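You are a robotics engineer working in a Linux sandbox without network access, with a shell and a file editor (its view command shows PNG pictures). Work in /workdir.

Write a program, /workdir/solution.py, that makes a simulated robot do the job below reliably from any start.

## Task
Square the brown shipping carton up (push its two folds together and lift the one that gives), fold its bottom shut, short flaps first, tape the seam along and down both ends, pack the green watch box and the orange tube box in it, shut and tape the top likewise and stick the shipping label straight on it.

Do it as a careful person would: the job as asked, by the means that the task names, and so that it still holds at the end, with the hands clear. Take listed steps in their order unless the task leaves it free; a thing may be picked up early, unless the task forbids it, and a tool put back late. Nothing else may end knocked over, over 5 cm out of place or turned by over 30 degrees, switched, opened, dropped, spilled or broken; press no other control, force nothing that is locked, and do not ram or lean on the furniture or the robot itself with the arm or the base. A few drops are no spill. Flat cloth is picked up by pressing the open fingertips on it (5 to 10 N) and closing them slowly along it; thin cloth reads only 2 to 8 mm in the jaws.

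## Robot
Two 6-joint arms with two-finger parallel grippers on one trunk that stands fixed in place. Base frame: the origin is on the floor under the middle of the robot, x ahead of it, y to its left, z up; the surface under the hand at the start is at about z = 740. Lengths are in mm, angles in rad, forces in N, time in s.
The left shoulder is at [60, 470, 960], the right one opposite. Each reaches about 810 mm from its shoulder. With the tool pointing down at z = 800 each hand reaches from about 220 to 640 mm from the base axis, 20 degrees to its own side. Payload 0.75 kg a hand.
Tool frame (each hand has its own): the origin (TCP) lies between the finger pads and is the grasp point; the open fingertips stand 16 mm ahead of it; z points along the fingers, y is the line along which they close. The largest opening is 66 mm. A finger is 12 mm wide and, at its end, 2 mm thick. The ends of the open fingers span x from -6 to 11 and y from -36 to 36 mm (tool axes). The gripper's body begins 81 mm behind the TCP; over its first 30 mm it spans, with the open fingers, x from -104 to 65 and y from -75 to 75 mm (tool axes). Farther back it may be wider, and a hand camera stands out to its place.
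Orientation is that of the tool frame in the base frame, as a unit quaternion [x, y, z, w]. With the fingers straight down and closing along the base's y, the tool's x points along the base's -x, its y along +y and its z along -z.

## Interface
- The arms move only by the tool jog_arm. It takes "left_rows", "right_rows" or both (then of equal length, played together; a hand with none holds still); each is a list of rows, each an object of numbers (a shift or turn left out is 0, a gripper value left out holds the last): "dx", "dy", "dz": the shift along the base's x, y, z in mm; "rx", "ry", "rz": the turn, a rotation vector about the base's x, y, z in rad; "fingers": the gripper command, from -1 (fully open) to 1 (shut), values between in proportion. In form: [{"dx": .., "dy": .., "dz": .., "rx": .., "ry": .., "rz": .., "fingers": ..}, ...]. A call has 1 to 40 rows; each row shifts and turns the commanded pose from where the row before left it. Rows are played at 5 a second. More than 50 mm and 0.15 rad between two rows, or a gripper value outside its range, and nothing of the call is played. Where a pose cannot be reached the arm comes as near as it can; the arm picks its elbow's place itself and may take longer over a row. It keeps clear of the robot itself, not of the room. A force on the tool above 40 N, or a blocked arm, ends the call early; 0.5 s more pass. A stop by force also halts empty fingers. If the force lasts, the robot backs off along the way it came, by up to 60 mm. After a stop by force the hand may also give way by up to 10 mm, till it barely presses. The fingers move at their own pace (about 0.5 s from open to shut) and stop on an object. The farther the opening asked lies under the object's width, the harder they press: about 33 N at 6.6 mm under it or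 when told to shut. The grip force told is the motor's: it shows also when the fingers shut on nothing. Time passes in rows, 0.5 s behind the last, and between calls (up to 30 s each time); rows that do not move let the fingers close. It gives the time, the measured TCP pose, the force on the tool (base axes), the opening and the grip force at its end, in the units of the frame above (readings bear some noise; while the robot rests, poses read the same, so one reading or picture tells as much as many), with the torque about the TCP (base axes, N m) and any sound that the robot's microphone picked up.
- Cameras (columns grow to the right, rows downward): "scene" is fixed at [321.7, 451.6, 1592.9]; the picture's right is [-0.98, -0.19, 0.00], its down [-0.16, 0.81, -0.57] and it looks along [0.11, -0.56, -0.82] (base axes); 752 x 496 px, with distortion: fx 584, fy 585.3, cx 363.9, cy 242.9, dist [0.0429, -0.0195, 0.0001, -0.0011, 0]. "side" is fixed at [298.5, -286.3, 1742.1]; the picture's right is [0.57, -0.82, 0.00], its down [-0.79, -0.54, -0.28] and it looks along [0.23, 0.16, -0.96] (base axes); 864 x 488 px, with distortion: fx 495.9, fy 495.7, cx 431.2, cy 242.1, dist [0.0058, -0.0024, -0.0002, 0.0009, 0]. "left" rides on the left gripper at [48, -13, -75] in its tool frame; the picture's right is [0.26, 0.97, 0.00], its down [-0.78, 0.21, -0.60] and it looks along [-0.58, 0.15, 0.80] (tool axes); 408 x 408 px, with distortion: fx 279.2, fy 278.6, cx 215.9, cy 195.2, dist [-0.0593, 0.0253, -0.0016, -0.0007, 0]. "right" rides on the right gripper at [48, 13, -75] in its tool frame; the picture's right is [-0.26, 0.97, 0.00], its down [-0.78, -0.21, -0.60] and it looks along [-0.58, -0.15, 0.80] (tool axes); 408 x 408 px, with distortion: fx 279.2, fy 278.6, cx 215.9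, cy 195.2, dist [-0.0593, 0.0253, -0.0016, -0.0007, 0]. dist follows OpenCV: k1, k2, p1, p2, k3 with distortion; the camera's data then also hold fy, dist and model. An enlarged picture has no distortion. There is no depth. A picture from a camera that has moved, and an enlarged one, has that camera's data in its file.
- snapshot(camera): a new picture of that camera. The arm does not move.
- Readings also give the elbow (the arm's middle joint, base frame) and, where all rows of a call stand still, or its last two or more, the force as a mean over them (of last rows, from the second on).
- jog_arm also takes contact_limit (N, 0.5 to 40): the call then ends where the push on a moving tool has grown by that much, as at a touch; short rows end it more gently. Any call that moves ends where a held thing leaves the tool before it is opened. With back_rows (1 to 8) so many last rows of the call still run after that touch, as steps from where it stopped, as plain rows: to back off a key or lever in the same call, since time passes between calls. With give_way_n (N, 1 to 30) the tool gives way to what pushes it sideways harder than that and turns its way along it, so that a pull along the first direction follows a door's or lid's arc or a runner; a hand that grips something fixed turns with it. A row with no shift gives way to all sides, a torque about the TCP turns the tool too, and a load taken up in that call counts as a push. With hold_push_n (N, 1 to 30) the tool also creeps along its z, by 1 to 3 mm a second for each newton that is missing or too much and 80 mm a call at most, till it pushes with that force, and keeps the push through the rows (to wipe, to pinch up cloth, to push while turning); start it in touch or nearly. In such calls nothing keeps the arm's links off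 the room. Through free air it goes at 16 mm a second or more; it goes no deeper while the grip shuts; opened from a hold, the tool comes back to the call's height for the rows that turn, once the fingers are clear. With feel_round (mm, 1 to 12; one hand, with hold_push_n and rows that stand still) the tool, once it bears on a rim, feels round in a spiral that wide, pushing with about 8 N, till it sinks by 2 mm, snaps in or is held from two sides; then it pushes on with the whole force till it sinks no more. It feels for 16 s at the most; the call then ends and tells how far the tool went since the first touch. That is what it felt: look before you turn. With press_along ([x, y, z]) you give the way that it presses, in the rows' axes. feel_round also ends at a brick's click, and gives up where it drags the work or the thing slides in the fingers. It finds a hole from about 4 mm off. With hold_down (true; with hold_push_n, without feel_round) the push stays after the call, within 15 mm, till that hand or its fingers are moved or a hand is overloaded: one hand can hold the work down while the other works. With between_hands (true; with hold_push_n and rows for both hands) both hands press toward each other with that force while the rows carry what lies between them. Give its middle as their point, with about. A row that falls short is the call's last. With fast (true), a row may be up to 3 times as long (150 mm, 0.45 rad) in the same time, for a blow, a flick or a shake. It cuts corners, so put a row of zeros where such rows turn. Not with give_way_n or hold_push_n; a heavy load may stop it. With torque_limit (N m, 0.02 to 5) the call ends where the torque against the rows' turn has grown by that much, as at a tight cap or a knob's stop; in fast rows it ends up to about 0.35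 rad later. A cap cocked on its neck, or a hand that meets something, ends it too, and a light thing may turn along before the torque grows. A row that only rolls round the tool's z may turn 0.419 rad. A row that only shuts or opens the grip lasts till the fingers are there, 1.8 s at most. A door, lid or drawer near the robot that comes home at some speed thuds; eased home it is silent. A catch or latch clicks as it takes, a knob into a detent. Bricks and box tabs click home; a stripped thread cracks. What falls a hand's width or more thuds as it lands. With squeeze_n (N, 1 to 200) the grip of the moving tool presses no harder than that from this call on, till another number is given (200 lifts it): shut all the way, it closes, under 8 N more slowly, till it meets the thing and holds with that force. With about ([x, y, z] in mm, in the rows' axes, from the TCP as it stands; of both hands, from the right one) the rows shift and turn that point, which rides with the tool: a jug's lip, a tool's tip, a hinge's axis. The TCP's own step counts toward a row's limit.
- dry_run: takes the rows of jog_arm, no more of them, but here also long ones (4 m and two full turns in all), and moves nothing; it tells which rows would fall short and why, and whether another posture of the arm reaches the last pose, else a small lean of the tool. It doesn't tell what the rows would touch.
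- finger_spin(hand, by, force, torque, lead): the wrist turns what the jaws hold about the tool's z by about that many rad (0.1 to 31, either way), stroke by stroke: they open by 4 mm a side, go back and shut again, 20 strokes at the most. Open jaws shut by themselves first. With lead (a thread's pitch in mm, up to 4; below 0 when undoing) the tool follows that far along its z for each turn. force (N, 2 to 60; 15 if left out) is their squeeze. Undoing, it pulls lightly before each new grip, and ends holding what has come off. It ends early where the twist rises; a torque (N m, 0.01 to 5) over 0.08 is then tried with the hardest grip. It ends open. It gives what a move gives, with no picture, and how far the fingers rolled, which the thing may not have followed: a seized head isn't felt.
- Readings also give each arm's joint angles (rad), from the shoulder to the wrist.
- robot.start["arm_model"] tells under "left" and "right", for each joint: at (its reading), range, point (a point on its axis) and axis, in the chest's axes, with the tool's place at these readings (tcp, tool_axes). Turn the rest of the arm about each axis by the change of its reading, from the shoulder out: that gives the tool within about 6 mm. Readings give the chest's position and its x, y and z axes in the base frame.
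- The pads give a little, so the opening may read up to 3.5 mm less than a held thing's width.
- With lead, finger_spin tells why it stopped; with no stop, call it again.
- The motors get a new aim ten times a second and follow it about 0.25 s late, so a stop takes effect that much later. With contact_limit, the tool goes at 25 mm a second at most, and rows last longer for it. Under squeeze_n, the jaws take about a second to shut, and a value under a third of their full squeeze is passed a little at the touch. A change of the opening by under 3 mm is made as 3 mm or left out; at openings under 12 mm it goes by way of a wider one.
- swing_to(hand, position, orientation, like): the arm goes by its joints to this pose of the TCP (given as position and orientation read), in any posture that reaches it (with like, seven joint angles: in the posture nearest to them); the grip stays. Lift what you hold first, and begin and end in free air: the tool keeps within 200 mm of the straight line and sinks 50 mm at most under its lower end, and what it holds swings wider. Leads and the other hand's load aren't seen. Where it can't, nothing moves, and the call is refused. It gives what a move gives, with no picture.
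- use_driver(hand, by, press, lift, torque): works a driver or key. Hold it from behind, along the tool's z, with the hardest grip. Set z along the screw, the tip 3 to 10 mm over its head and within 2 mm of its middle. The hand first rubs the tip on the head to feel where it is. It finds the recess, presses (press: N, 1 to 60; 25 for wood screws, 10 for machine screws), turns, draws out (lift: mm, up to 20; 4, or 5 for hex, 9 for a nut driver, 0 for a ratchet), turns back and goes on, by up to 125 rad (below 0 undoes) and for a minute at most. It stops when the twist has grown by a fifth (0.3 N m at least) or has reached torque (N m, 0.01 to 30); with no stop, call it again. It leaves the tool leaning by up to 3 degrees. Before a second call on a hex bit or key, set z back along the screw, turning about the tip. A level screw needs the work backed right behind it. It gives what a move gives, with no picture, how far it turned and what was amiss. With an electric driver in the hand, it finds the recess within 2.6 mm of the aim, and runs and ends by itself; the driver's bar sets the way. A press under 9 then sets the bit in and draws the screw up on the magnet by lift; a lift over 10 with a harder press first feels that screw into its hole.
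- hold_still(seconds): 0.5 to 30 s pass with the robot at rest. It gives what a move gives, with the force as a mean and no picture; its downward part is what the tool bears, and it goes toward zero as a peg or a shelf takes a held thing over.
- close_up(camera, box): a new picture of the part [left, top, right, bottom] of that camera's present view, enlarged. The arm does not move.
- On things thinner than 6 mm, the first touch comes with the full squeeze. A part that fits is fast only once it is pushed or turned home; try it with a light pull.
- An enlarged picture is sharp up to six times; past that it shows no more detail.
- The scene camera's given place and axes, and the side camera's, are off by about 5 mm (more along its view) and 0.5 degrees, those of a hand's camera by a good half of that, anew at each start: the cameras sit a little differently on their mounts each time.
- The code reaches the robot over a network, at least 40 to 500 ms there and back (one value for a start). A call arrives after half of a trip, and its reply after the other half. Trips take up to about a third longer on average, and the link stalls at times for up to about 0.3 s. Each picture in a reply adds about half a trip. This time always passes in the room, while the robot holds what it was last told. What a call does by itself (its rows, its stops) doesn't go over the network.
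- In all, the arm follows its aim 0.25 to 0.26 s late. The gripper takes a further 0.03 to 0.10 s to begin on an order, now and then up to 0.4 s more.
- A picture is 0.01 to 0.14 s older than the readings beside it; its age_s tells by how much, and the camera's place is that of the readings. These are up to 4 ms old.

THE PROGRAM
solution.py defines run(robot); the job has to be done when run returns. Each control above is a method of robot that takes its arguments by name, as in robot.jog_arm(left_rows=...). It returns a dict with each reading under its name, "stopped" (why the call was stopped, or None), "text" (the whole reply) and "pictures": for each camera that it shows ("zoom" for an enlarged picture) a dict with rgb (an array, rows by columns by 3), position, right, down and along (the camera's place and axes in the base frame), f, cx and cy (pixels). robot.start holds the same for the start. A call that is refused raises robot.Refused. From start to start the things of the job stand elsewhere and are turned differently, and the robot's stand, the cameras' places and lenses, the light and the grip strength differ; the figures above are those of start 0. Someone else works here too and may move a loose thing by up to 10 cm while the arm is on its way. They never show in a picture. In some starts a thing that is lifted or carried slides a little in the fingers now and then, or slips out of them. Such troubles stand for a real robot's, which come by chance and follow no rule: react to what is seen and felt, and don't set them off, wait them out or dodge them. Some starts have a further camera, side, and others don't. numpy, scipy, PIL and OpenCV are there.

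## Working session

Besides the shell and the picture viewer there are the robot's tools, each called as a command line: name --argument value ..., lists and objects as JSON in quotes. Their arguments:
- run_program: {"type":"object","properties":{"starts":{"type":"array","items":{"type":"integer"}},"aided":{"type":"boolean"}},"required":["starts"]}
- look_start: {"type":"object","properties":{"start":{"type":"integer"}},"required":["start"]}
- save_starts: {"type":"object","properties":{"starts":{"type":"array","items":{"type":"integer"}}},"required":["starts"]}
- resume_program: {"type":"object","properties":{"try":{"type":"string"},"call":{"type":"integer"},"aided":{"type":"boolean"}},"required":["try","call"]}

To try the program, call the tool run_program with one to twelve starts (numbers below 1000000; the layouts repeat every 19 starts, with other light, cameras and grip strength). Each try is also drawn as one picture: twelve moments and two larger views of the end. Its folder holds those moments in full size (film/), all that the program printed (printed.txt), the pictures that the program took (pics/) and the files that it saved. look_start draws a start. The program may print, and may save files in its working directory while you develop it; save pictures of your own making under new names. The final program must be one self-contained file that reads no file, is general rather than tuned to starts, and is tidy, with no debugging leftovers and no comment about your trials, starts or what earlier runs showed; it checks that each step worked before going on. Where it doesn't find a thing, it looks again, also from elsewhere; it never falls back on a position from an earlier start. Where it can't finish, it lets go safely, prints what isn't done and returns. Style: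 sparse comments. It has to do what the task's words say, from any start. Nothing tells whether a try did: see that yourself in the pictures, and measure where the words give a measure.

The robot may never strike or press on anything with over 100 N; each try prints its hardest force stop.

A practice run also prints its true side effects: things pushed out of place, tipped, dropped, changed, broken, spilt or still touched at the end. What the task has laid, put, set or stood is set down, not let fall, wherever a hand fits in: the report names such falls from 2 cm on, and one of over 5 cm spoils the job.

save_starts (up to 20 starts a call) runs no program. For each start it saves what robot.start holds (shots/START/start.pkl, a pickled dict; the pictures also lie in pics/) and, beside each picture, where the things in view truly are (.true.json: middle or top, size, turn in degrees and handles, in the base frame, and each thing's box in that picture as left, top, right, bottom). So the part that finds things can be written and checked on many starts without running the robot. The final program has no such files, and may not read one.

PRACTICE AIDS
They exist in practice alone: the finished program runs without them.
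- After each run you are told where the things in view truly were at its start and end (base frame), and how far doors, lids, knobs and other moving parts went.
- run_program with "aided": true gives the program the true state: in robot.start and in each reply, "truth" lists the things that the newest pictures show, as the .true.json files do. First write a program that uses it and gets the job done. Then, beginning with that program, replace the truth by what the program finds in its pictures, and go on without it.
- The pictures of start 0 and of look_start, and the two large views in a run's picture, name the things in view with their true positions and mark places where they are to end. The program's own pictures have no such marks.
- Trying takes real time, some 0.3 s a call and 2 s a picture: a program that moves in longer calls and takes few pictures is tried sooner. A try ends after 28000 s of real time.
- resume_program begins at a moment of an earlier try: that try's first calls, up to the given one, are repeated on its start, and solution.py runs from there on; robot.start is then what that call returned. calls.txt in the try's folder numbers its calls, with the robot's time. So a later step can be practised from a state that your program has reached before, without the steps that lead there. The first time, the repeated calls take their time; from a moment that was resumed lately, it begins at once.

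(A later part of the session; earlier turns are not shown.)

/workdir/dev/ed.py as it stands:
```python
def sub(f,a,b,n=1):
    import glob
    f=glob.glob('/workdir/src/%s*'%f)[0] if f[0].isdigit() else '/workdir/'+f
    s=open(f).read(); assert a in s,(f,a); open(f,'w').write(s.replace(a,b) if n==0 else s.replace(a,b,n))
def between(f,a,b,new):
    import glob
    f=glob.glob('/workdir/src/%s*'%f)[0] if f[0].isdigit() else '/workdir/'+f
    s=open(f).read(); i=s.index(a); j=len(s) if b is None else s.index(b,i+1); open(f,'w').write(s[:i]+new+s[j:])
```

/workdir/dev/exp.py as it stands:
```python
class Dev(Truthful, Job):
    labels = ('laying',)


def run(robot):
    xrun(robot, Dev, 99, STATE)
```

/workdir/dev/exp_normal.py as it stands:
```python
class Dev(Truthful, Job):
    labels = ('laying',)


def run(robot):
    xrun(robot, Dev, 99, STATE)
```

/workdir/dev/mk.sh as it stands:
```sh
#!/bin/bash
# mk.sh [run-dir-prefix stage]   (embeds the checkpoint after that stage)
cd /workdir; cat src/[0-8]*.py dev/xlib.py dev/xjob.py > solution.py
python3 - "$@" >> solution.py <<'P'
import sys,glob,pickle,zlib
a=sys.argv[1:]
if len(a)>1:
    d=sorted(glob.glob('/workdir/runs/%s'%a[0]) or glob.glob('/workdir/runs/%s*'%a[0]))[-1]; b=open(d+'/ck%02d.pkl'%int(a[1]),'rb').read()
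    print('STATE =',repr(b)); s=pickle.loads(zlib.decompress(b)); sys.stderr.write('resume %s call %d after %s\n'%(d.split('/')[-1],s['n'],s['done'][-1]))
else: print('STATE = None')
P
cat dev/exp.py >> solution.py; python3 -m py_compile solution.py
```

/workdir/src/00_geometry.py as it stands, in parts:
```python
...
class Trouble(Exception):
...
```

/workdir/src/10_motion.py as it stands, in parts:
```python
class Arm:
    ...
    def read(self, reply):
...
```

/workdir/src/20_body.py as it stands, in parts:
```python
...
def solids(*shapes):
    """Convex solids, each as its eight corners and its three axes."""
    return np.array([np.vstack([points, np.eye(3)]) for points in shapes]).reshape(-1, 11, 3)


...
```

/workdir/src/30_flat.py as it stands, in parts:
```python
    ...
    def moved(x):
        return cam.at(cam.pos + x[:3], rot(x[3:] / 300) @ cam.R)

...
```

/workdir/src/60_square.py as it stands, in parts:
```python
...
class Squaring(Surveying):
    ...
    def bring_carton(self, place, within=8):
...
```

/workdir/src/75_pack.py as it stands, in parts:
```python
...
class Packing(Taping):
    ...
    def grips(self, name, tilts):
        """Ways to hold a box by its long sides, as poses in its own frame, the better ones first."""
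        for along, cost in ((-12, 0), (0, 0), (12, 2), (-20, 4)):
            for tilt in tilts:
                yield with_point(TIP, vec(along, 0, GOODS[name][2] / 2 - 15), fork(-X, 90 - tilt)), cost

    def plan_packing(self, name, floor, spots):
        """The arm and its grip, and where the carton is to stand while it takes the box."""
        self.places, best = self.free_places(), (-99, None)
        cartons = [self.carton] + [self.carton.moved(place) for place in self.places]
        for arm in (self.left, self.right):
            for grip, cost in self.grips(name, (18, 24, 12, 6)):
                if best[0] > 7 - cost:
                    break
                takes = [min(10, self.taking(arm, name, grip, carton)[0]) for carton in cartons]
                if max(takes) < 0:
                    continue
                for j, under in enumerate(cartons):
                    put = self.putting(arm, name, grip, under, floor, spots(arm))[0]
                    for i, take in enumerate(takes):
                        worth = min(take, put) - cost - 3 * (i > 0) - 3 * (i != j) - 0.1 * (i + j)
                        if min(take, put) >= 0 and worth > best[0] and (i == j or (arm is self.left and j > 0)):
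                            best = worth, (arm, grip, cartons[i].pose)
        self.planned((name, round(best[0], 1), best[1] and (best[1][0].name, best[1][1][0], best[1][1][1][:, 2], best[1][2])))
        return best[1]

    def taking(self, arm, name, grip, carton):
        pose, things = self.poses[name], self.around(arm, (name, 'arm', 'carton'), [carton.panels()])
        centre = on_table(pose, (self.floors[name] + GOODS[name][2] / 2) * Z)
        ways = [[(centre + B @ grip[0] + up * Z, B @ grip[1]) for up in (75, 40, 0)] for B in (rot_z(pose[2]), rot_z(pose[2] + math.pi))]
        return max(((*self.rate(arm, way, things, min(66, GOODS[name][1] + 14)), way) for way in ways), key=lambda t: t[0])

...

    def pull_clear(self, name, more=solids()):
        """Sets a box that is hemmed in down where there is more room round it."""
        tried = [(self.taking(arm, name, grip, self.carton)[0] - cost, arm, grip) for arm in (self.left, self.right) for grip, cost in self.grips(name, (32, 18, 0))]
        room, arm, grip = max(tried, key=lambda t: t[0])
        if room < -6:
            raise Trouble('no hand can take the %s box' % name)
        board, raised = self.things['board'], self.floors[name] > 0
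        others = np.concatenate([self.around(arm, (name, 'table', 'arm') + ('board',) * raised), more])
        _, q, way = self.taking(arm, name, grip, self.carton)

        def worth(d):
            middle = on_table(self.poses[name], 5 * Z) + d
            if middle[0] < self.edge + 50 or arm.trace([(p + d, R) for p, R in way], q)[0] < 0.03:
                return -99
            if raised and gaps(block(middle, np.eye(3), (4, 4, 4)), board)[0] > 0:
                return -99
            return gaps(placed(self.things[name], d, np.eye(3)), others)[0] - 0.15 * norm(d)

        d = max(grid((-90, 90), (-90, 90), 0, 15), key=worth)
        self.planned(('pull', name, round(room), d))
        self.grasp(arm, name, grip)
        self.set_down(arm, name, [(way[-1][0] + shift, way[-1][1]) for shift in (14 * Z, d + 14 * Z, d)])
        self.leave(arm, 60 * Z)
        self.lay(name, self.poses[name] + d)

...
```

```bash
cd /workdir && python3 - <<'P'
exec(open('dev/ed.py').read())
sub('75', "if max(takes) < 0:", "if max(takes) < -2:")
sub('75', "if min(take, put) >= 0 and", "if min(take, put) >= -2 and")
sub('75', """        tried = [(self.taking(arm, name, grip, self.carton)[0] - cost, arm, grip) for arm in (self.left, self.right) for grip, cost in self.grips(name, (32, 18, 0))]
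        room, arm, grip = max(tried, key=lambda t: t[0])
        if room < -6:
            raise Trouble('no hand can take the %s box' % name)
""", """        tried = [(min(8, self.taking(arm, name, grip, self.carton.moved(place))[0]) - cost - 3 * (i > 0), arm, grip, place)
                 for i, place in enumerate([self.carton.pose] + self.places) for arm in (self.left, self.right) for grip, cost in self.grips(name, (32, 18, 0))]
        room, arm, grip, place = max(tried, key=lambda t: t[0])
        if room < -6:
            raise Trouble('no hand can take the %s box' % name)
        self.bring_carton(place)
""")
sub('75', "def pull_clear(self, name, more=solids()):", "def pull_clear(self, name, more=solids()):")
P
cat src/80_label.py; dev/mk.sh; time python3 dev/sim.py 4 | cut -c1-170 | sed -n '/== 7/,$p' | head -60
```

```text
LABEL_HELD, LABEL_ASIDE = 12.0, 38.0


def label_grip(P, d, pitch, turn, flip):
    """The pads lie square to the label; the hand may come in from a side."""
    return with_point(TIP, P, chisel(d, pitch, flip) @ rot_y(flip * rad(turn)))


class Labelling(Packing):
    def lowering(self, turn, flip):
        """The label's far end touches first, and the rest follows."""
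        d, far = self.carton.R[:, 0], self.carton.at(LABEL[0] / 2, LABEL_ASIDE, CARD)
        steps = ((45, 54, 40), (45, 54, 0), (42, 45, 0), (38, 30, 0), (36, 15, 0), (36, 7, 0))
        return [label_grip(far - (LABEL[0] - LABEL_HELD) * pointing(d, slope) + up * Z, d, pitch, turn, flip) for pitch, slope, up in steps]

    def take_label(self):
        rig, left = self.rig, self.left
        pose = self.find('label', left, 1, 300)
        pinch, d = on_table(pose, vec(LABEL_HELD - LABEL[0] / 2, 0, FEEDER[2])), rot_z(pose[2])[:, 0]

        def peel(tilt, turn, flip):
            p, R = label_grip(pinch, d, tilt, turn, flip)
            before = p - 32 * unit(R[:, 2] * (1, 1, 0))
            way = [label_grip(pinch + s * (0.2 * d + 0.7 * Z), d, pitch, turn, flip) for s, pitch in ((25, 35), (130, 45), (170, 45))]
            return [(before + 45 * Z, R), (before, R), (p, R)] + way

        grips = [(turn, flip) for turn in (0, -15, -8, -22, -30, 8, -38) for flip in (1, -1) if left.posture(self.lowering(turn, flip))[1] > 0.02]
        option, way, q = self.choose(left, peel, [(tilt, *grip) for tilt in (15, 24) for grip in grips],
                                     self.around(left, ('label',), [self.things['label'][:1]]), opening=[24] * 3 + [0] * 3, enough=10)
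        left.tip = TIP
        self.travel(left, q, 1 - 24 / 33)
        self.still_there('label')
        for pose in way[1:3]:
            rig.move({left: [pose]}, step=12)
            rig.settle(left)
        self.note('at label')
        rig.go(left, grip=SHUT, rest=4)
        self.note('pinched')
        rig.move({left: way[3:]}, step=8, turn=0.06)
        self.note('peeled')
        self.hold(left, block(left.point + 55 * pointing(d, 54), chisel(d, 54), (LABEL[1], 12, LABEL[0] - 14)))
        return option[1:]

    def lay_label(self, option):
        rig, left, right = self.rig, self.left, self.right
        self.see_carton(right, False)
        box, way = self.carton, self.lowering(*option)
        self.travel(left, min(left.postures(way), key=lambda t: abs(t[0] - left.goal_q).sum() + 20 * (t[1] < 0))[0])
        rig.settle(left)
        self.note('laying')
        for pose in way[1:]:
            rig.move({left: [pose]}, step=6)
            rig.settle(left, tries=1)
        left.let_go()
        self.note('laying')

        def press(heading, flip, x=35, over=40):
            return [with_point(TIP, box.at(x, LABEL_ASIDE, CARD + up), fork(box.heading(heading), 75, flip)) for up in (over, 0)]

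        right.tip = TIP
        option, pressing, q = self.choose(right, press, [(h, f) for h in (90, 120, 150) for f in (1, -1)], self.around(right, ('carton',)), opening=0)
        self.travel(right, q, SHUT)
        rig.move({right: pressing[1:]}, loads={right: -10 * Z}, step=8, rest=3)
        rig.go(left, grip=0.6, rest=3)
        rig.shift(left, -30 * box.R[:, 0] + 2 * Z, step=5)
        self.note('laying')
        self.leave(left, 60 * Z - 30 * box.R[:, 0])
        self.park(left)
        for x in (0, -38):
            rig.move({right: [(right.goal[0] + 12 * Z, None)]}, loads={right: 0 * Z})
            rig.move({right: press(*option, x, 12)}, loads={right: [0 * Z, -10 * Z]}, step=8, rest=3)
        self.leave(right, 60 * Z)
        self.note('laying')

    def label_askew(self):
        """The label's angle to the seam in degrees, or None if it is not on the carton."""
        box = self.carton
        model = label_model(box.p[2] + CARD - TABLE)
        for attempt in range(2):
            self.watch(self.right, self.carton_points(), 350, attempt > 0)
            views = self.views(self.carton_points())
            pose, clear, shown = model.fit(views, model.search(views, box.p - 70, box.p + 70, 10, box.yaw + np.radians(range(-40, 41, 8))), 15)
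            like = model.resemblance(views, pose)
            self.matched('label', views, pose, clear, shown, like)
            if clear > 0.3 and like > 0.2:
                return math.degrees(wrap(pose[2] - box.yaw))
        return None

    def label(self):
        if 'label' not in self.tried or self.label_askew() is None:
            self.park(self.right)
            option = self.take_label()
            self.tried.add('label')
            self.lay_label(option)
        askew = self.label_askew()
        self.planned(('askew', askew))
        if askew is None or abs(askew) > 8:
            raise Trouble('the label does not lie straight on the carton')
== 7 pack the green box t=487 calls 226 cpu 8
  planned ('green', np.float64(-4.2), ('right', array([-5.49,  0.  , 20.62]), array([-0.41, -0.  , -0.91]), array([ 370., -260.,    0.])))
  choose right slide room 20.0 (0, -1) [ 0.06  0.01  2.16  0.77  1.07 -0.36]
== 8 pack the orange box t=541 calls 247 cpu 10
  planned ('orange', np.float64(6.3), ('right', array([-7.06,  0.  , 19.22]), array([-0.31, -0.  , -0.95]), array([ 370., -260.,    0.])))
== 9 fold the far short flap of the top t=580 calls 261 cpu 11
  choose right slide room 20.0 (0, -1) [-0.18  0.02  2.14  0.7   1.21 -0.52]
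  choose right fold room 10.1 (0, -1, 0) [ 0.76  0.3   1.74 -0.8   0.7  -0.29]
  choose right straddle room 20.0 (10, -1, 0) [ 0.56  0.44  1.45  0.16  1.16 -1.07]
== 10 fold the near short flap of the top t=637 calls 292 cpu 12
  choose right fold room 19.7 (0, 1, 0) [ 0.73  0.35  1.66  0.47  1.71 -0.92]
  choose right straddle room 20.0 (-10, 1, 0) [ 0.83  0.04  2.04  0.15  0.94 -0.82]
== 11 fold the long flaps of the top and tape them t=680 calls 316 cpu 12
  choose left push room 20.0 (0, -1) [ 0.81  0.73  1.72  2.14  0.94 -0.99]
  choose right push room 20.0 (0, 1) [-0.17  0.55  2.15  1.35  1.48 -1.13]
  TAPE (True,)
== 12 stick the label on t=821 calls 392 cpu 14
  choose left peel room 8.1 (15, -38, -1) [ 0.79  0.67  1.9   2.89  0.81 -1.27]
  choose right press room 20.0 (90, 1) [ 0.66  0.36  1.62  0.24  1.01 -1.03]
  planned ('askew', 0)
== 13 clear the hands t=885 calls 421 cpu 15
== end t=890 calls 422 cpu 15
real	0m14.964s
user	0m14.768s
sys	0m0.098s
```

```bash
cd /workdir && dev/simall "$(seq 0 18)" 28; for i in $(seq 0 18); do echo "$i: $(grep -E 'TROUBLE|GAVE|== end|Error' /tmp/sim_$i.log | sort -u | tr '\n' ' ' | cut -c1-200) drags $(grep -c 'right rub' /tmp/sim_$i.log) $(grep 'right carry' /tmp/sim_$i.log | cut -c21-42)"; done; dev/simall; for i in $(seq 0 18); do echo -n "$i: $(grep -E 'TROUBLE|GAVE|== end|Error' /tmp/sim_$i.log | sort -u | tr '\n' ' ' | cut -c1-14) $(grep -c 'right rub' /tmp/sim_$i.log); "; done
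```

```text
0: == end t=859 calls 418 cpu 11  drags 1  room -1.1 (-1, 7) [ 1
1: == end t=830 calls 398 cpu 13  drags 1  room 4.0 (-1, 7) [ 1.
2: == end t=802 calls 403 cpu 12  drags 0  room 2.3 (-1, 7) [ 1.
3: == end t=872 calls 424 cpu 13  drags 1  room 4.0 (-1, 0) [ 1.
4: == end t=894 calls 423 cpu 16  drags 2  room 4.0 (-1, 7) [ 1.
5: == end t=853 calls 407 cpu 12  drags 1  room -1.3 (-1, 7) [ 1
6: == end t=854 calls 422 cpu 12  drags 0  room 4.0 (-1, 0) [ 1.
7: == end t=841 calls 407 cpu 13  drags 1  room 4.0 (-1, 7) [ 1.
8: == end t=932 calls 443 cpu 21  drags 4  room 4.0 (-1, 7) [ 0.
9: == end t=872 calls 420 cpu 13  drags 1  room -1.9 (-1, 7) [ 1
10: == end t=850 calls 414 cpu 12  drags 1  room -1.3 (-1, 7) [ 1
11: == end t=838 calls 409 cpu 14  drags 1  room -1.4 (-1, 7) [ 1
12: == end t=803 calls 402 cpu 11  drags 0  room 4.0 (-1, 0) [ 1.
13: == end t=881 calls 425 cpu 13  drags 1  room 4.0 (-1, 0) [ 1.
14: == end t=883 calls 435 cpu 14  drags 1  room 4.0 (-1, 0) [ 1.
15: == end t=854 calls 411 cpu 11  drags 1  room 4.0 (-1, 0) [ 0.
16: == end t=833 calls 417 cpu 12  drags 1  room -1.5 (-1, 7) [ 1
17: == end t=876 calls 426 cpu 13  drags 1  room 4.0 (-1, 7) [ 0.
18: == end t=840 calls 402 cpu 12  drags 0  room 4.0 (-1, 7) [ 0.
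0: == end t=853 c 1; 1: == end t=825 c 1; 2: == end t=797 c 0; 3: == end t=866 c 1; 4: == end t=890 c 2; 5: == end t=848 c 1; 6: == end t=848 c 0; 7: == end t=836 c 1; 8: == end t=926 c 4; 9: == end t=867 c 1; 10: == end t=844 c 1; 11: == end t=833 c 1; 12: == end t=797 c 0; 13: == end t=875 c 1; 14: == end t=878 c 1; 15: == end t=848 c 1; 16: == end t=828 c 1; 17: == end t=871 c 1; 18: == end t=834 c 0; 
```

```bash
cd /workdir && cp dev/exp_normal.py dev/exp.py && dev/mk.sh
```

```text
(no output)
```

run_program --starts '[57,58,59,60,61,62,63,64,65,66,67,68]' --aided true

```text
start 57: the program ran to its end; ended at 1495 s after 975 calls; force stops 0; side effects: post carton back top is still touched; picture: runs/074_start57/film.png
truly, at the start (base frame, mm): brown shipping carton middle [430.0, -148.0, 742.0], turned -90.0 degrees; green watch box middle [455.0, 100.0, 770.0], turned -77.0 degrees; brown shipping carton inside top [383.0, -148.0, 818.0], turned -90.0 degrees; orange tube box middle [483.0, 223.0, 768.0], turned 162.0 degrees; shipping label middle [604.0, 140.0, 815.0], turned -90.0 degrees; brown shipping carton back wall middle [431.0, -298.0, 751.0], turned to 178.0 degrees (shut 90.0, open 0.0); order board middle [420.0, 170.0, 744.0], turned -90.0 degrees; brown shipping carton back top flap middle [523.0, -297.0, 751.0], turned to 0.0 degrees (shut 90.0, open 0.0); brown shipping carton back bottom flap middle [340.0, -298.0, 751.0], turned to 0.0 degrees (shut 90.0, open 0.0); brown shipping carton left wall middle [430.0, -118.0, 748.0], turned to 2.0 degrees (shut 90.0, open 0.0); brown shipping carton front top flap middle [522.0, -147.0, 742.0], turned to 0.0 degrees (shut 90.0, open 0.0); brown shipping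 carton left top flap middle [517.0, -117.0, 748.0], turned to 0.0 degrees (shut 90.0, open 0.0); brown shipping carton front bottom flap middle [339.0, -148.0, 742.0], turned to 0.0 degrees (shut 90.0, open 0.0); brown shipping carton left bottom flap middle [343.0, -118.0, 748.0], turned to 0.0 degrees (shut 90.0, open 0.0); label feeder middle [630.0, 140.0, 777.0], turned -90.0 degrees; red tape gun middle [495.0, -510.0, 769.0], turned 10.0 degrees
truly, at the end (base frame, mm): brown shipping carton middle [395.0, -54.0, 795.0], turned 5.0 degrees; green watch box middle [404.0, -149.0, 764.0], turned -84.0 degrees; brown shipping carton inside top [401.0, -131.0, 748.0], turned 5.0 degrees; orange tube box middle [403.0, -140.0, 804.0], turned 95.0 degrees; shipping label middle [604.0, 140.0, 815.0], turned -90.0 degrees; brown shipping carton back top flap middle [409.0, -169.0, 848.0], turned to 90.3 degrees (shut 90.0, open 0.0); brown shipping carton front top flap middle [398.0, -92.0, 848.0], turned to 90.2 degrees (shut 90.0, open 0.0); brown shipping carton left top flap middle [335.0, -135.0, 844.0], turned to 90.0 degrees (shut 90.0, open 0.0); brown shipping carton right top flap middle [472.0, -126.0, 844.0], turned to 91.0 degrees (shut 90.0, open 0.0); brown shipping carton back wall middle [413.0, -207.0, 795.0], turned to 91.8 degrees (shut 90.0, open 0.0); brown shipping carton left wall middle [297.0, -140.0, 795.0], turned to 88.2 degrees (shut 90.0, open 0.0); brown shipping carton back bottom flap middle [409.0, -169.0, 742.0], turned to 90.0 degrees (shut 90.0, open 0.0); brown shipping carton front bottom flap middle [398.0, -92.0, 742.0], turned to 90.0 degrees (shut 90.0, open 0.0); brown shipping carton left bottom flap middle [335.0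, -135.0, 745.0], turned to 89.7 degrees (shut 90.0, open 0.0); brown shipping carton right wall middle [510.0, -121.0, 795.0], turned to 88.2 degrees (shut 90.0, open 0.0); order board middle [420.0, 170.0, 744.0], turned -90.0 degrees
truly, parts that move: brown shipping carton back wall turns from 90 (shut) to 0 (open) degrees: 178 at the start, 45 to 178 on the way, 91.8 at the end; brown shipping carton back top flap turns from 90 (shut) to 0 (open) degrees: 0 at the start, -71.8 to 90.4 on the way, 90.3 at the end; brown shipping carton back bottom flap turns from 90 (shut) to 0 (open) degrees: 0 at the start, -93.5 to 90.4 on the way, 90 at the end; brown shipping carton left wall turns from 90 (shut) to 0 (open) degrees: 2 at the start, 2 to 135 on the way, 88.2 at the end; brown shipping carton front top flap turns from 90 (shut) to 0 (open) degrees: 0 at the start, -65.4 to 90.3 on the way, 90.2 at the end; brown shipping carton left top flap turns from 90 (shut) to 0 (open) degrees: 0 at the start, 0 to 165.1 on the way, 90 at the end; brown shipping carton front bottom flap turns from 90 (shut) to 0 (open) degrees: 0 at the start, -5.6 to 90.4 on the way, 90 at the end; brown shipping carton left bottom flap turns from 90 (shut) to 0 (open) degrees: 0 at the start, 0 to 167.3 on the way, 89.7 at the end

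start 58: the program ran to its end; ended at 1745 s after 1085 calls; force stops 1, the hardest at 48 N; side effects: none; picture: runs/074_start58/film.png
truly, at the start (base frame, mm): brown shipping carton middle [387.0, -117.0, 742.0], turned -115.0 degrees; green watch box middle [409.0, 146.0, 770.0], turned 73.0 degrees; brown shipping carton inside top [344.0, -98.0, 818.0], turned -115.0 degrees; orange tube box middle [402.0, 275.0, 768.0], turned 111.0 degrees; shipping label middle [526.0, 94.0, 815.0], turned -68.0 degrees; order board middle [319.0, 205.0, 744.0], turned -93.0 degrees; label feeder middle [550.0, 104.0, 777.0], turned -68.0 degrees; brown shipping carton left bottom flap middle [320.0, -53.0, 748.0], turned to 0.0 degrees (shut 90.0, open 0.0); brown shipping carton front bottom flap middle [304.0, -79.0, 742.0], turned to 0.0 degrees (shut 90.0, open 0.0); brown shipping carton back bottom flap middle [241.0, -215.0, 751.0], turned to 0.0 degrees (shut 90.0, open 0.0); brown shipping carton left wall middle [400.0, -90.0, 748.0], turned to 2.0 degrees (shut 90.0, open 0.0); brown shipping carton back wall middle [324.0, -253.0, 751.0], turned to 178.0 degrees (shut 90.0, open 0.0); brown shipping carton left top flap middle [479.0, -127.0, 748.0], turned to 0.0 degrees (shut 90.0, open 0.0); brown shipping carton front top flap middle [470.0, -156.0, 742.0], turned to 0.0 degrees (shut 90.0, open 0.0); green shorts middle [614.0, 364.0, 773.0], its own corners (two of the hem, then the upper outer ends) [[604.0, 318.0, 741.0], [734.0, 327.0, 741.0], [733.0, 432.0, 746.0], [584.0, 457.0, 742.0]], the middle of its top edge [690.0, 384.0, 741.0], 18% lying open; brown shipping carton back top flap middle [407.0, -292.0, 751.0],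 turned to 0.0 degrees (shut 90.0, open 0.0)
truly, at the end (base frame, mm): brown shipping carton middle [372.0, -29.0, 795.0], turned 3.0 degrees; green watch box middle [379.0, -123.0, 768.0], turned 108.0 degrees; brown shipping carton inside top [375.0, -106.0, 748.0], turned 3.0 degrees; orange tube box middle [381.0, -113.0, 808.0], turned 92.0 degrees; shipping label middle [374.0, -65.0, 851.0], turned -87.0 degrees; brown shipping carton back top flap middle [379.0, -144.0, 848.0], turned to 90.2 degrees (shut 90.0, open 0.0); red tape gun middle [384.0, -523.0, 769.0], turned 3.0 degrees; brown shipping carton back wall middle [381.0, -183.0, 795.0], turned to 90.9 degrees (shut 90.0, open 0.0); brown shipping carton left top flap middle [308.0, -109.0, 844.0], turned to 90.0 degrees (shut 90.0, open 0.0); order board middle [319.0, 205.0, 744.0], turned -93.0 degrees; brown shipping carton right top flap middle [445.0, -103.0, 844.0], turned to 90.0 degrees (shut 90.0, open 0.0); brown shipping carton left wall middle [270.0, -111.0, 795.0], turned to 89.1 degrees (shut 90.0, open 0.0); brown shipping carton front top flap middle [373.0, -67.0, 848.0], turned to 90.3 degrees (shut 90.0, open 0.0); brown shipping carton back bottom flap middle [379.0, -144.0, 742.0], turned to 90.0 degrees (shut 90.0, open 0.0); brown shipping carton left bottom flap middle [308.0, -109.0, 745.0], turned to 89.7 degrees (shut 90.0, open 0.0); green shorts middle [614.0, 364.0, 773.0], its own corners (two of the hem, then the upper outer ends) [[604.0, 318.0, 741.0], [734.0, 327.0, 741.0], [733.0, 432.0, 746.0], [584.0, 457.0, 742.0]], the middle of its top edge [690.0, 384.0, 741.0], 18% lying open
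truly, parts that move: brown shipping carton left bottom flap turns from 90 (shut) to 0 (open) degrees: 0 at the start, 0 to 165.3 on the way, 89.7 at the end; brown shipping carton front bottom flap turns from 90 (shut) to 0 (open) degrees: 0 at the start, -5.8 to 90.6 on the way, 90 at the end; brown shipping carton back bottom flap turns from 90 (shut) to 0 (open) degrees: 0 at the start, -90.2 to 90.7 on the way, 90 at the end; brown shipping carton left wall turns from 90 (shut) to 0 (open) degrees: 2 at the start, 2 to 135 on the way, 89.1 at the end; brown shipping carton back wall turns from 90 (shut) to 0 (open) degrees: 178 at the start, 45 to 178 on the way, 90.9 at the end; brown shipping carton left top flap turns from 90 (shut) to 0 (open) degrees: 0 at the start, 0 to 165.6 on the way, 90 at the end; brown shipping carton front top flap turns from 90 (shut) to 0 (open) degrees: 0 at the start, -68.2 to 90.3 on the way, 90.3 at the end; brown shipping carton back top flap turns from 90 (shut) to 0 (open) degrees: 0 at the start, -74.9 to 90.3 on the way, 90.2 at the end

start 59: the program ran to its end; ended at 714 s after 398 calls; force stops 5, the hardest at 56 N; side effects: post carton back bottom is still touched; post gun is still touched; picture: runs/074_start59/film.png
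truly, at the start (base frame, mm): brown shipping carton middle [452.0, -154.0, 742.0], turned -93.0 degrees; green watch box middle [367.0, 266.0, 770.0], turned 20.0 degrees; brown shipping carton inside top [405.0, -151.0, 818.0], turned -93.0 degrees; orange tube box middle [503.0, 209.0, 768.0], turned -124.0 degrees; shipping label middle [614.0, 163.0, 815.0], turned -96.0 degrees; order board middle [409.0, 217.0, 744.0], turned -99.0 degrees; brown shipping carton left bottom flap middle [366.0, -118.0, 748.0], turned to 0.0 degrees (shut 90.0, open 0.0); brown shipping carton front bottom flap middle [361.0, -148.0, 742.0], turned to 0.0 degrees (shut 90.0, open 0.0); brown shipping carton left wall middle [454.0, -124.0, 748.0], turned to 2.0 degrees (shut 90.0, open 0.0); brown shipping carton back bottom flap middle [352.0, -298.0, 751.0], turned to 0.0 degrees (shut 90.0, open 0.0); brown shipping carton right bottom flap middle [354.0, -328.0, 744.0], turned to -0.0 degrees (shut 90.0, open 0.0); brown shipping carton left top flap middle [541.0, -129.0, 748.0], turned to 0.0 degrees (shut 90.0, open 0.0); brown shipping carton back wall middle [443.0, -303.0, 751.0], turned to 178.0 degrees (shut 90.0, open 0.0); label feeder middle [640.0, 161.0, 777.0], turned -96.0 degrees; brown shipping carton front top flap middle [543.0, -159.0, 742.0], turned to 0.0 degrees (shut 90.0, open 0.0); brown shipping carton right wall middle [441.0, -333.0, 744.0], turned to 2.0 degrees (shut 90.0, open 0.0)
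truly, at the end (base frame, mm): brown shipping carton middle [405.0, -17.0, 869.0], turned 180.0 degrees; green watch box middle [367.0, 266.0, 770.0], turned 20.0 degrees; brown shipping carton inside top [405.0, -94.0, 916.0], turned 180.0 degrees; orange tube box middle [503.0, 209.0, 768.0], turned -124.0 degrees; shipping label middle [614.0, 163.0, 815.0], turned -96.0 degrees; brown shipping carton back bottom flap middle [398.0, -132.0, 922.0], turned to 90.4 degrees (shut 90.0, open 0.0); brown shipping carton front bottom flap middle [405.0, -55.0, 922.0], turned to 89.8 degrees (shut 90.0, open 0.0); brown shipping carton right bottom flap middle [333.0, -95.0, 918.0], turned to 90.1 degrees (shut 90.0, open 0.0); red tape gun middle [423.0, -108.0, 1076.0], turned 6.0 degrees; brown shipping carton left bottom flap middle [470.0, -92.0, 918.0], turned to 90.3 degrees (shut 90.0, open 0.0); brown shipping carton back wall middle [398.0, -170.0, 869.0], turned to 92.6 degrees (shut 90.0, open 0.0); brown shipping carton right wall middle [295.0, -94.0, 869.0], turned to 87.4 degrees (shut 90.0, open 0.0); brown shipping carton left wall middle [508.0, -94.0, 869.0], turned to 87.4 degrees (shut 90.0, open 0.0); brown shipping carton back top flap middle [398.0, -170.0, 778.0], turned to 0.9 degrees (shut 90.0, open 0.0); brown shipping carton front top flap middle [405.0, -18.0, 778.0], turned to 1.2 degrees (shut 90.0, open 0.0); brown shipping carton right top flap middle [295.0, -93.0, 781.0], turned to -0.0 degrees (shut 90.0, open 0.0)
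truly, parts that move: brown shipping carton left bottom flap turns from 90 (shut) to 0 (open) degrees: 0 at the start, 0 to 165.5 on the way, 90.3 at the end; brown shipping carton front bottom flap turns from 90 (shut) to 0 (open) degrees: 0 at the start, -4.6 to 89.8 on the way, 89.8 at the end; brown shipping carton left wall turns from 90 (shut) to 0 (open) degrees: 2 at the start, 2 to 135 on the way, 87.4 at the end; brown shipping carton back bottom flap turns from 90 (shut) to 0 (open) degrees: 0 at the start, -92.8 to 90.4 on the way, 90.4 at the end; brown shipping carton right bottom flap turns from 90 (shut) to 0 (open) degrees: -0 at the start, -0 to 163.5 on the way, 90.1 at the end; brown shipping carton left top flap turns from 90 (shut) to 0 (open) degrees: 0 at the start, 0 to 4 on the way, 1.4 at the end; brown shipping carton back wall turns from 90 (shut) to 0 (open) degrees: 178 at the start, 45 to 178 on the way, 92.6 at the end; brown shipping carton front top flap turns from 90 (shut) to 0 (open) degrees: 0 at the start, -2.5 to 2.7 on the way, 1.2 at the end

start 60: the program ran to its end; ended at 1606 s after 1043 calls; force stops 0; side effects: none; picture: runs/074_start60/film.png
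truly, at the start (base frame, mm): brown shipping carton middle [448.0, -181.0, 742.0], turned -62.0 degrees; green watch box middle [355.0, 156.0, 770.0], turned 29.0 degrees; brown shipping carton inside top [406.0, -203.0, 818.0], turned -62.0 degrees; orange tube box middle [484.0, 79.0, 768.0], turned -121.0 degrees; shipping label middle [621.0, 72.0, 815.0], turned -90.0 degrees; brown shipping carton left bottom flap middle [357.0, -195.0, 748.0], turned to 0.0 degrees (shut 90.0, open 0.0); brown shipping carton front bottom flap middle [367.0, -223.0, 742.0], turned to 0.0 degrees (shut 90.0, open 0.0); brown shipping carton left wall middle [434.0, -154.0, 748.0], turned to 2.0 degrees (shut 90.0, open 0.0); brown shipping carton back bottom flap middle [437.0, -356.0, 751.0], turned to 0.0 degrees (shut 90.0, open 0.0); brown shipping carton back wall middle [518.0, -313.0, 751.0], turned to 178.0 degrees (shut 90.0, open 0.0); brown shipping carton left top flap middle [511.0, -113.0, 748.0], turned to 0.0 degrees (shut 90.0, open 0.0); brown shipping carton front top flap middle [529.0, -138.0, 742.0], turned to 0.0 degrees (shut 90.0, open 0.0); brown shipping carton back top flap middle [599.0, -271.0, 751.0], turned to 0.0 degrees (shut 90.0, open 0.0); order board middle [425.0, 120.0, 744.0], turned -106.0 degrees; red tape gun middle [481.0, -574.0, 769.0], turned 12.0 degrees
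truly, at the end (base frame, mm): brown shipping carton middle [388.0, -47.0, 795.0], turned 7.0 degrees; green watch box middle [400.0, -136.0, 764.0], turned 97.0 degrees; brown shipping carton inside top [397.0, -123.0, 748.0], turned 7.0 degrees; orange tube box middle [397.0, -137.0, 804.0], turned 97.0 degrees; shipping label middle [394.0, -87.0, 850.0], turned -83.0 degrees; brown shipping carton back top flap middle [405.0, -161.0, 848.0], turned to 90.2 degrees (shut 90.0, open 0.0); brown shipping carton left top flap middle [331.0, -130.0, 844.0], turned to 89.9 degrees (shut 90.0, open 0.0); brown shipping carton back wall middle [410.0, -199.0, 795.0], turned to 91.7 degrees (shut 90.0, open 0.0); brown shipping carton left wall middle [293.0, -136.0, 795.0], turned to 88.3 degrees (shut 90.0, open 0.0); brown shipping carton front top flap middle [392.0, -85.0, 848.0], turned to 89.8 degrees (shut 90.0, open 0.0); brown shipping carton right top flap middle [467.0, -116.0, 844.0], turned to 90.2 degrees (shut 90.0, open 0.0); red tape gun middle [485.0, -574.0, 769.0], turned 12.0 degrees; brown shipping carton back bottom flap middle [405.0, -161.0, 742.0], turned to 90.0 degrees (shut 90.0, open 0.0); brown shipping carton left bottom flap middle [331.0, -130.0, 745.0], turned to 89.7 degrees (shut 90.0, open 0.0); brown shipping carton right wall middle [505.0, -111.0, 795.0], turned to 88.3 degrees (shut 90.0, open 0.0)
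truly, parts that move: brown shipping carton left bottom flap turns from 90 (shut) to 0 (open) degrees: 0 at the start, 0 to 167.5 on the way, 89.7 at the end; brown shipping carton front bottom flap turns from 90 (shut) to 0 (open) degrees: 0 at the start, -4.4 to 90.3 on the way, 90 at the end; brown shipping carton left wall turns from 90 (shut) to 0 (open) degrees: 2 at the start, 2 to 135 on the way, 88.3 at the end; brown shipping carton back bottom flap turns from 90 (shut) to 0 (open) degrees: 0 at the start, -54.3 to 90.4 on the way, 90 at the end; brown shipping carton back wall turns from 90 (shut) to 0 (open) degrees: 178 at the start, 45 to 178 on the way, 91.7 at the end; brown shipping carton left top flap turns from 90 (shut) to 0 (open) degrees: 0 at the start, 0 to 163.9 on the way, 89.9 at the end; brown shipping carton front top flap turns from 90 (shut) to 0 (open) degrees: 0 at the start, -66.1 to 90.3 on the way, 89.8 at the end; brown shipping carton back top flap turns from 90 (shut) to 0 (open) degrees: 0 at the start, -73.1 to 90.4 on the way, 90.2 at the end

start 61: the program ran to its end; ended at 1038 s after 661 calls; force stops 0; side effects: none; picture: runs/074_start61/film.png
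truly, at the start (base frame, mm): brown shipping carton middle [382.0, -276.0, 742.0], turned -83.0 degrees; green watch box middle [401.0, -6.0, 770.0], turned -123.0 degrees; brown shipping carton inside top [335.0, -282.0, 818.0], turned -83.0 degrees; orange tube box middle [261.0, 107.0, 764.0], turned 10.0 degrees; shipping label middle [517.0, -24.0, 815.0], turned -107.0 degrees; order board middle [336.0, 26.0, 744.0], turned -78.0 degrees; brown shipping carton back wall middle [399.0, -425.0, 751.0], turned to 178.0 degrees (shut 90.0, open 0.0); brown shipping carton back bottom flap middle [309.0, -436.0, 751.0], turned to 0.0 degrees (shut 90.0, open 0.0); brown shipping carton right wall middle [403.0, -455.0, 744.0], turned to 2.0 degrees (shut 90.0, open 0.0); brown shipping carton back top flap middle [490.0, -415.0, 751.0], turned to 0.0 degrees (shut 90.0, open 0.0); brown shipping carton left wall middle [379.0, -246.0, 748.0], turned to 2.0 degrees (shut 90.0, open 0.0); brown shipping carton right bottom flap middle [316.0, -465.0, 744.0], turned to -0.0 degrees (shut 90.0, open 0.0); brown shipping carton front bottom flap middle [291.0, -287.0, 742.0], turned to 0.0 degrees (shut 90.0, open 0.0); brown shipping carton left bottom flap middle [292.0, -257.0, 748.0], turned to 0.0 degrees (shut 90.0, open 0.0); brown shipping carton right top flap middle [490.0, -445.0, 744.0], turned to -0.0 degrees (shut 90.0, open 0.0); brown shipping carton front top flap middle [473.0, -266.0, 742.0], turned to 0.0 degrees (shut 90.0, open 0.0)
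truly, at the end (base frame, mm): brown shipping carton middle [348.0, -139.0, 869.0], turned -174.0 degrees; green watch box middle [401.0, -6.0, 770.0], turned -123.0 degrees; brown shipping carton inside top [357.0, -215.0, 916.0], turned -174.0 degrees; orange tube box middle [261.0, 107.0, 764.0], turned 10.0 degrees; shipping label middle [517.0, -24.0, 815.0], turned -107.0 degrees; brown shipping carton right bottom flap middle [288.0, -223.0, 918.0], turned to 90.6 degrees (shut 90.0, open 0.0); brown shipping carton back bottom flap middle [360.0, -254.0, 922.0], turned to 90.3 degrees (shut 90.0, open 0.0); brown shipping carton front bottom flap middle [353.0, -177.0, 922.0], turned to 90.4 degrees (shut 90.0, open 0.0); brown shipping carton right wall middle [250.0, -227.0, 869.0], turned to 89.4 degrees (shut 90.0, open 0.0); brown shipping carton back wall middle [365.0, -292.0, 869.0], turned to 90.6 degrees (shut 90.0, open 0.0); brown shipping carton left bottom flap middle [425.0, -207.0, 918.0], turned to 90.6 degrees (shut 90.0, open 0.0); brown shipping carton left wall middle [463.0, -203.0, 869.0], turned to 89.4 degrees (shut 90.0, open 0.0); brown shipping carton right top flap middle [251.0, -227.0, 782.0], turned to 1.0 degrees (shut 90.0, open 0.0); brown shipping carton back top flap middle [364.0, -291.0, 778.0], turned to 1.4 degrees (shut 90.0, open 0.0); brown shipping carton front top flap middle [349.0, -140.0, 778.0], turned to 1.8 degrees (shut 90.0, open 0.0); brown shipping carton left top flap middle [463.0, -203.0, 782.0], turned to -0.4 degrees (shut 90.0, open 0.0)
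truly, parts that move: brown shipping carton back wall turns from 90 (shut) to 0 (open) degrees: 178 at the start, 52.1 to 178 on the way, 90.6 at the end; brown shipping carton back bottom flap turns from 90 (shut) to 0 (open) degrees: 0 at the start, -54.5 to 90.4 on the way, 90.3 at the end; brown shipping carton right wall turns from 90 (shut) to 0 (open) degrees: 2 at the start, 2 to 127.9 on the way, 89.4 at the end; brown shipping carton back top flap turns from 90 (shut) to 0 (open) degrees: 0 at the start, -1.8 to 6.1 on the way, 1.4 at the end; brown shipping carton left wall turns from 90 (shut) to 0 (open) degrees: 2 at the start, 2 to 127.9 on the way, 89.4 at the end; brown shipping carton right bottom flap turns from 90 (shut) to 0 (open) degrees: -0 at the start, -0.8 to 166 on the way, 90.6 at the end; brown shipping carton front bottom flap turns from 90 (shut) to 0 (open) degrees: 0 at the start, -6.1 to 90.4 on the way, 90.4 at the end; brown shipping carton left bottom flap turns from 90 (shut) to 0 (open) degrees: 0 at the start, 0 to 165.4 on the way, 90.6 at the end

start 62: the program ran to its end; ended at 2711 s after 1637 calls; force stops 0; side effects: none; picture: runs/074_start62/film.png
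truly, at the start (base frame, mm): brown shipping carton middle [378.0, -127.0, 742.0], turned -83.0 degrees; green watch box middle [333.0, 130.0, 768.0], turned -163.0 degrees; brown shipping carton inside top [331.0, -133.0, 818.0], turned -83.0 degrees; orange tube box middle [468.0, 262.0, 768.0], turned -81.0 degrees; shipping label middle [575.0, 116.0, 815.0], turned -83.0 degrees; order board middle [396.0, 208.0, 744.0], turned -105.0 degrees; brown shipping carton left bottom flap middle [287.0, -108.0, 748.0], turned to 0.0 degrees (shut 90.0, open 0.0); brown shipping carton front bottom flap middle [287.0, -138.0, 742.0], turned to 0.0 degrees (shut 90.0, open 0.0); brown shipping carton left wall middle [374.0, -97.0, 748.0], turned to 2.0 degrees (shut 90.0, open 0.0); brown shipping carton back bottom flap middle [304.0, -287.0, 751.0], turned to 0.0 degrees (shut 90.0, open 0.0); brown shipping carton back wall middle [395.0, -276.0, 751.0], turned to 178.0 degrees (shut 90.0, open 0.0); brown shipping carton left top flap middle [461.0, -87.0, 748.0], turned to 0.0 degrees (shut 90.0, open 0.0); brown shipping carton front top flap middle [468.0, -117.0, 742.0], turned to 0.0 degrees (shut 90.0, open 0.0); brown shipping carton back top flap middle [486.0, -266.0, 751.0], turned to 0.0 degrees (shut 90.0, open 0.0); label feeder middle [601.0, 119.0, 777.0], turned -83.0 degrees
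truly, at the end (base frame, mm): brown shipping carton middle [365.0, -56.0, 869.0], turned -176.0 degrees; green watch box middle [333.0, 130.0, 768.0], turned -163.0 degrees; brown shipping carton inside top [371.0, -132.0, 916.0], turned -176.0 degrees; orange tube box middle [468.0, 262.0, 768.0], turned -81.0 degrees; shipping label middle [575.0, 116.0, 815.0], turned -83.0 degrees; brown shipping carton back bottom flap middle [375.0, -171.0, 922.0], turned to 90.3 degrees (shut 90.0, open 0.0); brown shipping carton back wall middle [378.0, -209.0, 869.0], turned to 90.0 degrees (shut 90.0, open 0.0); brown shipping carton right bottom flap middle [303.0, -137.0, 918.0], turned to 90.1 degrees (shut 90.0, open 0.0); brown shipping carton left bottom flap middle [440.0, -127.0, 918.0], turned to 90.1 degrees (shut 90.0, open 0.0); brown shipping carton front bottom flap middle [368.0, -94.0, 922.0], turned to 90.3 degrees (shut 90.0, open 0.0); brown shipping carton right wall middle [265.0, -141.0, 869.0], turned to 90.0 degrees (shut 90.0, open 0.0); brown shipping carton left wall middle [478.0, -124.0, 869.0], turned to 90.0 degrees (shut 90.0, open 0.0); brown shipping carton back top flap middle [377.0, -208.0, 778.0], turned to 1.2 degrees (shut 90.0, open 0.0); red tape gun middle [429.0, -499.0, 769.0], turned 6.0 degrees; brown shipping carton right top flap middle [265.0, -140.0, 782.0], turned to -0.0 degrees (shut 90.0, open 0.0); brown shipping carton left top flap middle [478.0, -124.0, 782.0], turned to 0.0 degrees (shut 90.0, open 0.0)
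truly, parts that move: brown shipping carton left bottom flap turns from 90 (shut) to 0 (open) degrees: 0 at the start, 0 to 165.3 on the way, 90.1 at the end; brown shipping carton front bottom flap turns from 90 (shut) to 0 (open) degrees: 0 at the start, -4.3 to 90.3 on the way, 90.3 at the end; brown shipping carton left wall turns from 90 (shut) to 0 (open) degrees: 2 at the start, 2 to 135 on the way, 90 at the end; brown shipping carton back bottom flap turns from 90 (shut) to 0 (open) degrees: 0 at the start, -96.1 to 90.5 on the way, 90.3 at the end; brown shipping carton back wall turns from 90 (shut) to 0 (open) degrees: 178 at the start, 45 to 178 on the way, 90 at the end; brown shipping carton left top flap turns from 90 (shut) to 0 (open) degrees: 0 at the start, 0 to 0 on the way, 0 at the end; brown shipping carton front top flap turns from 90 (shut) to 0 (open) degrees: 0 at the start, -2.9 to 5.1 on the way, 1.8 at the end; brown shipping carton back top flap turns from 90 (shut) to 0 (open) degrees: 0 at the start, -4.2 to 14.7 on the way, 1.2 at the end

start 63: the program ran to its end; ended at 2404 s after 1456 calls; force stops 1, the hardest at 42 N; side effects: none; picture: runs/074_start63/film.png
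truly, at the start (base frame, mm): brown shipping carton middle [486.0, -38.0, 742.0], turned -92.0 degrees; green watch box middle [337.0, 223.0, 770.0], turned -167.0 degrees; brown shipping carton inside top [439.0, -36.0, 818.0], turned -92.0 degrees; orange tube box middle [499.0, 169.0, 768.0], turned 73.0 degrees; shipping label middle [604.0, 190.0, 815.0], turned -90.0 degrees; brown shipping carton front bottom flap middle [394.0, -34.0, 742.0], turned to 0.0 degrees (shut 90.0, open 0.0); brown shipping carton left bottom flap middle [399.0, -4.0, 748.0], turned to 0.0 degrees (shut 90.0, open 0.0); order board middle [420.0, 220.0, 744.0], turned -90.0 degrees; brown shipping carton back bottom flap middle [389.0, -184.0, 751.0], turned to 0.0 degrees (shut 90.0, open 0.0); brown shipping carton right bottom flap middle [392.0, -214.0, 744.0], turned to -0.0 degrees (shut 90.0, open 0.0); brown shipping carton left wall middle [487.0, -8.0, 748.0], turned to 2.0 degrees (shut 90.0, open 0.0); brown shipping carton back wall middle [480.0, -187.0, 751.0], turned to 178.0 degrees (shut 90.0, open 0.0); brown shipping carton right wall middle [479.0, -218.0, 744.0], turned to 2.0 degrees (shut 90.0, open 0.0); brown shipping carton left top flap middle [574.0, -11.0, 748.0], turned to 0.0 degrees (shut 90.0, open 0.0); label feeder middle [630.0, 190.0, 777.0], turned -90.0 degrees; brown shipping carton front top flap middle [577.0, -41.0, 742.0], turned to 0.0 degrees (shut 90.0, open 0.0)
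truly, at the end (base frame, mm): brown shipping carton middle [403.0, -25.0, 795.0], turned 0.0 degrees; green watch box middle [400.0, -120.0, 766.0], turned 90.0 degrees; brown shipping carton inside top [403.0, -102.0, 748.0], turned 0.0 degrees; orange tube box middle [401.0, -112.0, 806.0], turned -91.0 degrees; shipping label middle [400.0, -67.0, 850.0], turned -90.0 degrees; order board middle [420.0, 220.0, 744.0], turned -90.0 degrees
truly, parts that move: brown shipping carton front bottom flap turns from 90 (shut) to 0 (open) degrees: 0 at the start, -5.1 to 91 on the way, 90 at the end; brown shipping carton left bottom flap turns from 90 (shut) to 0 (open) degrees: 0 at the start, 0 to 167.3 on the way, 89.7 at the end; brown shipping carton back bottom flap turns from 90 (shut) to 0 (open) degrees: 0 at the start, -84.9 to 91.2 on the way, 90 at the end; brown shipping carton right bottom flap turns from 90 (shut) to 0 (open) degrees: -0 at the start, -0 to 165.8 on the way, 89.7 at the end; brown shipping carton left wall turns from 90 (shut) to 0 (open) degrees: 2 at the start, 2 to 135 on the way, 90.2 at the end; brown shipping carton back wall turns from 90 (shut) to 0 (open) degrees: 178 at the start, 45 to 178 on the way, 89.8 at the end; brown shipping carton right wall turns from 90 (shut) to 0 (open) degrees: 2 at the start, 2 to 135 on the way, 90.2 at the end; brown shipping carton left top flap turns from 90 (shut) to 0 (open) degrees: 0 at the start, 0 to 166.2 on the way, 90.5 at the end

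start 64: the program ran to its end; ended at 94 s after 50 calls; force stops 0; side effects: none; picture: runs/074_start64/film.png
truly, at the start (base frame, mm): brown shipping carton middle [421.0, -81.0, 742.0], turned -68.0 degrees; green watch box middle [308.0, 314.0, 770.0], turned 12.0 degrees; brown shipping carton inside top [377.0, -99.0, 818.0], turned -68.0 degrees; orange tube box middle [452.0, 242.0, 768.0], turned 82.0 degrees; shipping label middle [563.0, 163.0, 815.0], turned -91.0 degrees; order board middle [357.0, 230.0, 744.0], turned -97.0 degrees; brown shipping carton left bottom flap middle [328.0, -86.0, 748.0], turned to 0.0 degrees (shut 90.0, open 0.0); brown shipping carton front bottom flap middle [336.0, -115.0, 742.0], turned to 0.0 degrees (shut 90.0, open 0.0); brown shipping carton left wall middle [409.0, -53.0, 748.0], turned to 2.0 degrees (shut 90.0, open 0.0); brown shipping carton back bottom flap middle [391.0, -254.0, 751.0], turned to 0.0 degrees (shut 90.0, open 0.0); brown shipping carton back wall middle [476.0, -221.0, 751.0], turned to 178.0 degrees (shut 90.0, open 0.0); label feeder middle [589.0, 163.0, 777.0], turned -91.0 degrees; brown shipping carton left top flap middle [491.0, -21.0, 748.0], turned to 0.0 degrees (shut 90.0, open 0.0); brown shipping carton front top flap middle [505.0, -47.0, 742.0], turned to 0.0 degrees (shut 90.0, open 0.0); brown shipping carton back top flap middle [561.0, -187.0, 751.0], turned to 0.0 degrees (shut 90.0, open 0.0); red tape gun middle [435.0, -445.0, 769.0], turned 17.0 degrees
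truly, at the end (base frame, mm): brown shipping carton middle [421.0, -81.0, 742.0], turned -68.0 degrees; green watch box middle [308.0, 314.0, 770.0], turned 12.0 degrees; brown shipping carton inside top [377.0, -99.0, 818.0], turned -68.0 degrees; orange tube box middle [452.0, 242.0, 768.0], turned 82.0 degrees; shipping label middle [563.0, 163.0, 815.0], turned -91.0 degrees; brown shipping carton back bottom flap middle [391.0, -254.0, 751.0], turned to 0.0 degrees (shut 90.0, open 0.0); red tape gun middle [435.0, -445.0, 769.0], turned 17.0 degrees; brown shipping carton back wall middle [476.0, -221.0, 751.0], turned to 178.0 degrees (shut 90.0, open 0.0); brown shipping carton front bottom flap middle [336.0, -115.0, 742.0], turned to 0.0 degrees (shut 90.0, open 0.0); brown shipping carton left bottom flap middle [328.0, -86.0, 748.0], turned to 0.0 degrees (shut 90.0, open 0.0)
truly, parts that move: brown shipping carton left bottom flap turns from 90 (shut) to 0 (open) degrees: 0 at the start, 0 to 0 on the way, 0 at the end; brown shipping carton front bottom flap turns from 90 (shut) to 0 (open) degrees: 0 at the start, 0 to 0 on the way, 0 at the end; brown shipping carton left wall turns from 90 (shut) to 0 (open) degrees: 2 at the start, 2 to 2 on the way, 2 at the end; brown shipping carton back bottom flap turns from 90 (shut) to 0 (open) degrees: 0 at the start, 0 to 0 on the way, 0 at the end; brown shipping carton back wall turns from 90 (shut) to 0 (open) degrees: 178 at the start, 178 to 178 on the way, 178 at the end; brown shipping carton left top flap turns from 90 (shut) to 0 (open) degrees: 0 at the start, 0 to 0 on the way, 0 at the end; brown shipping carton front top flap turns from 90 (shut) to 0 (open) degrees: 0 at the start, 0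 to 0 on the way, 0 at the end; brown shipping carton back top flap turns from 90 (shut) to 0 (open) degrees: 0 at the start, 0 to 0 on the way, 0 at the end

start 65: the program ran to its end; ended at 1667 s after 992 calls; force stops 0; side effects: none; picture: runs/074_start65/film.png
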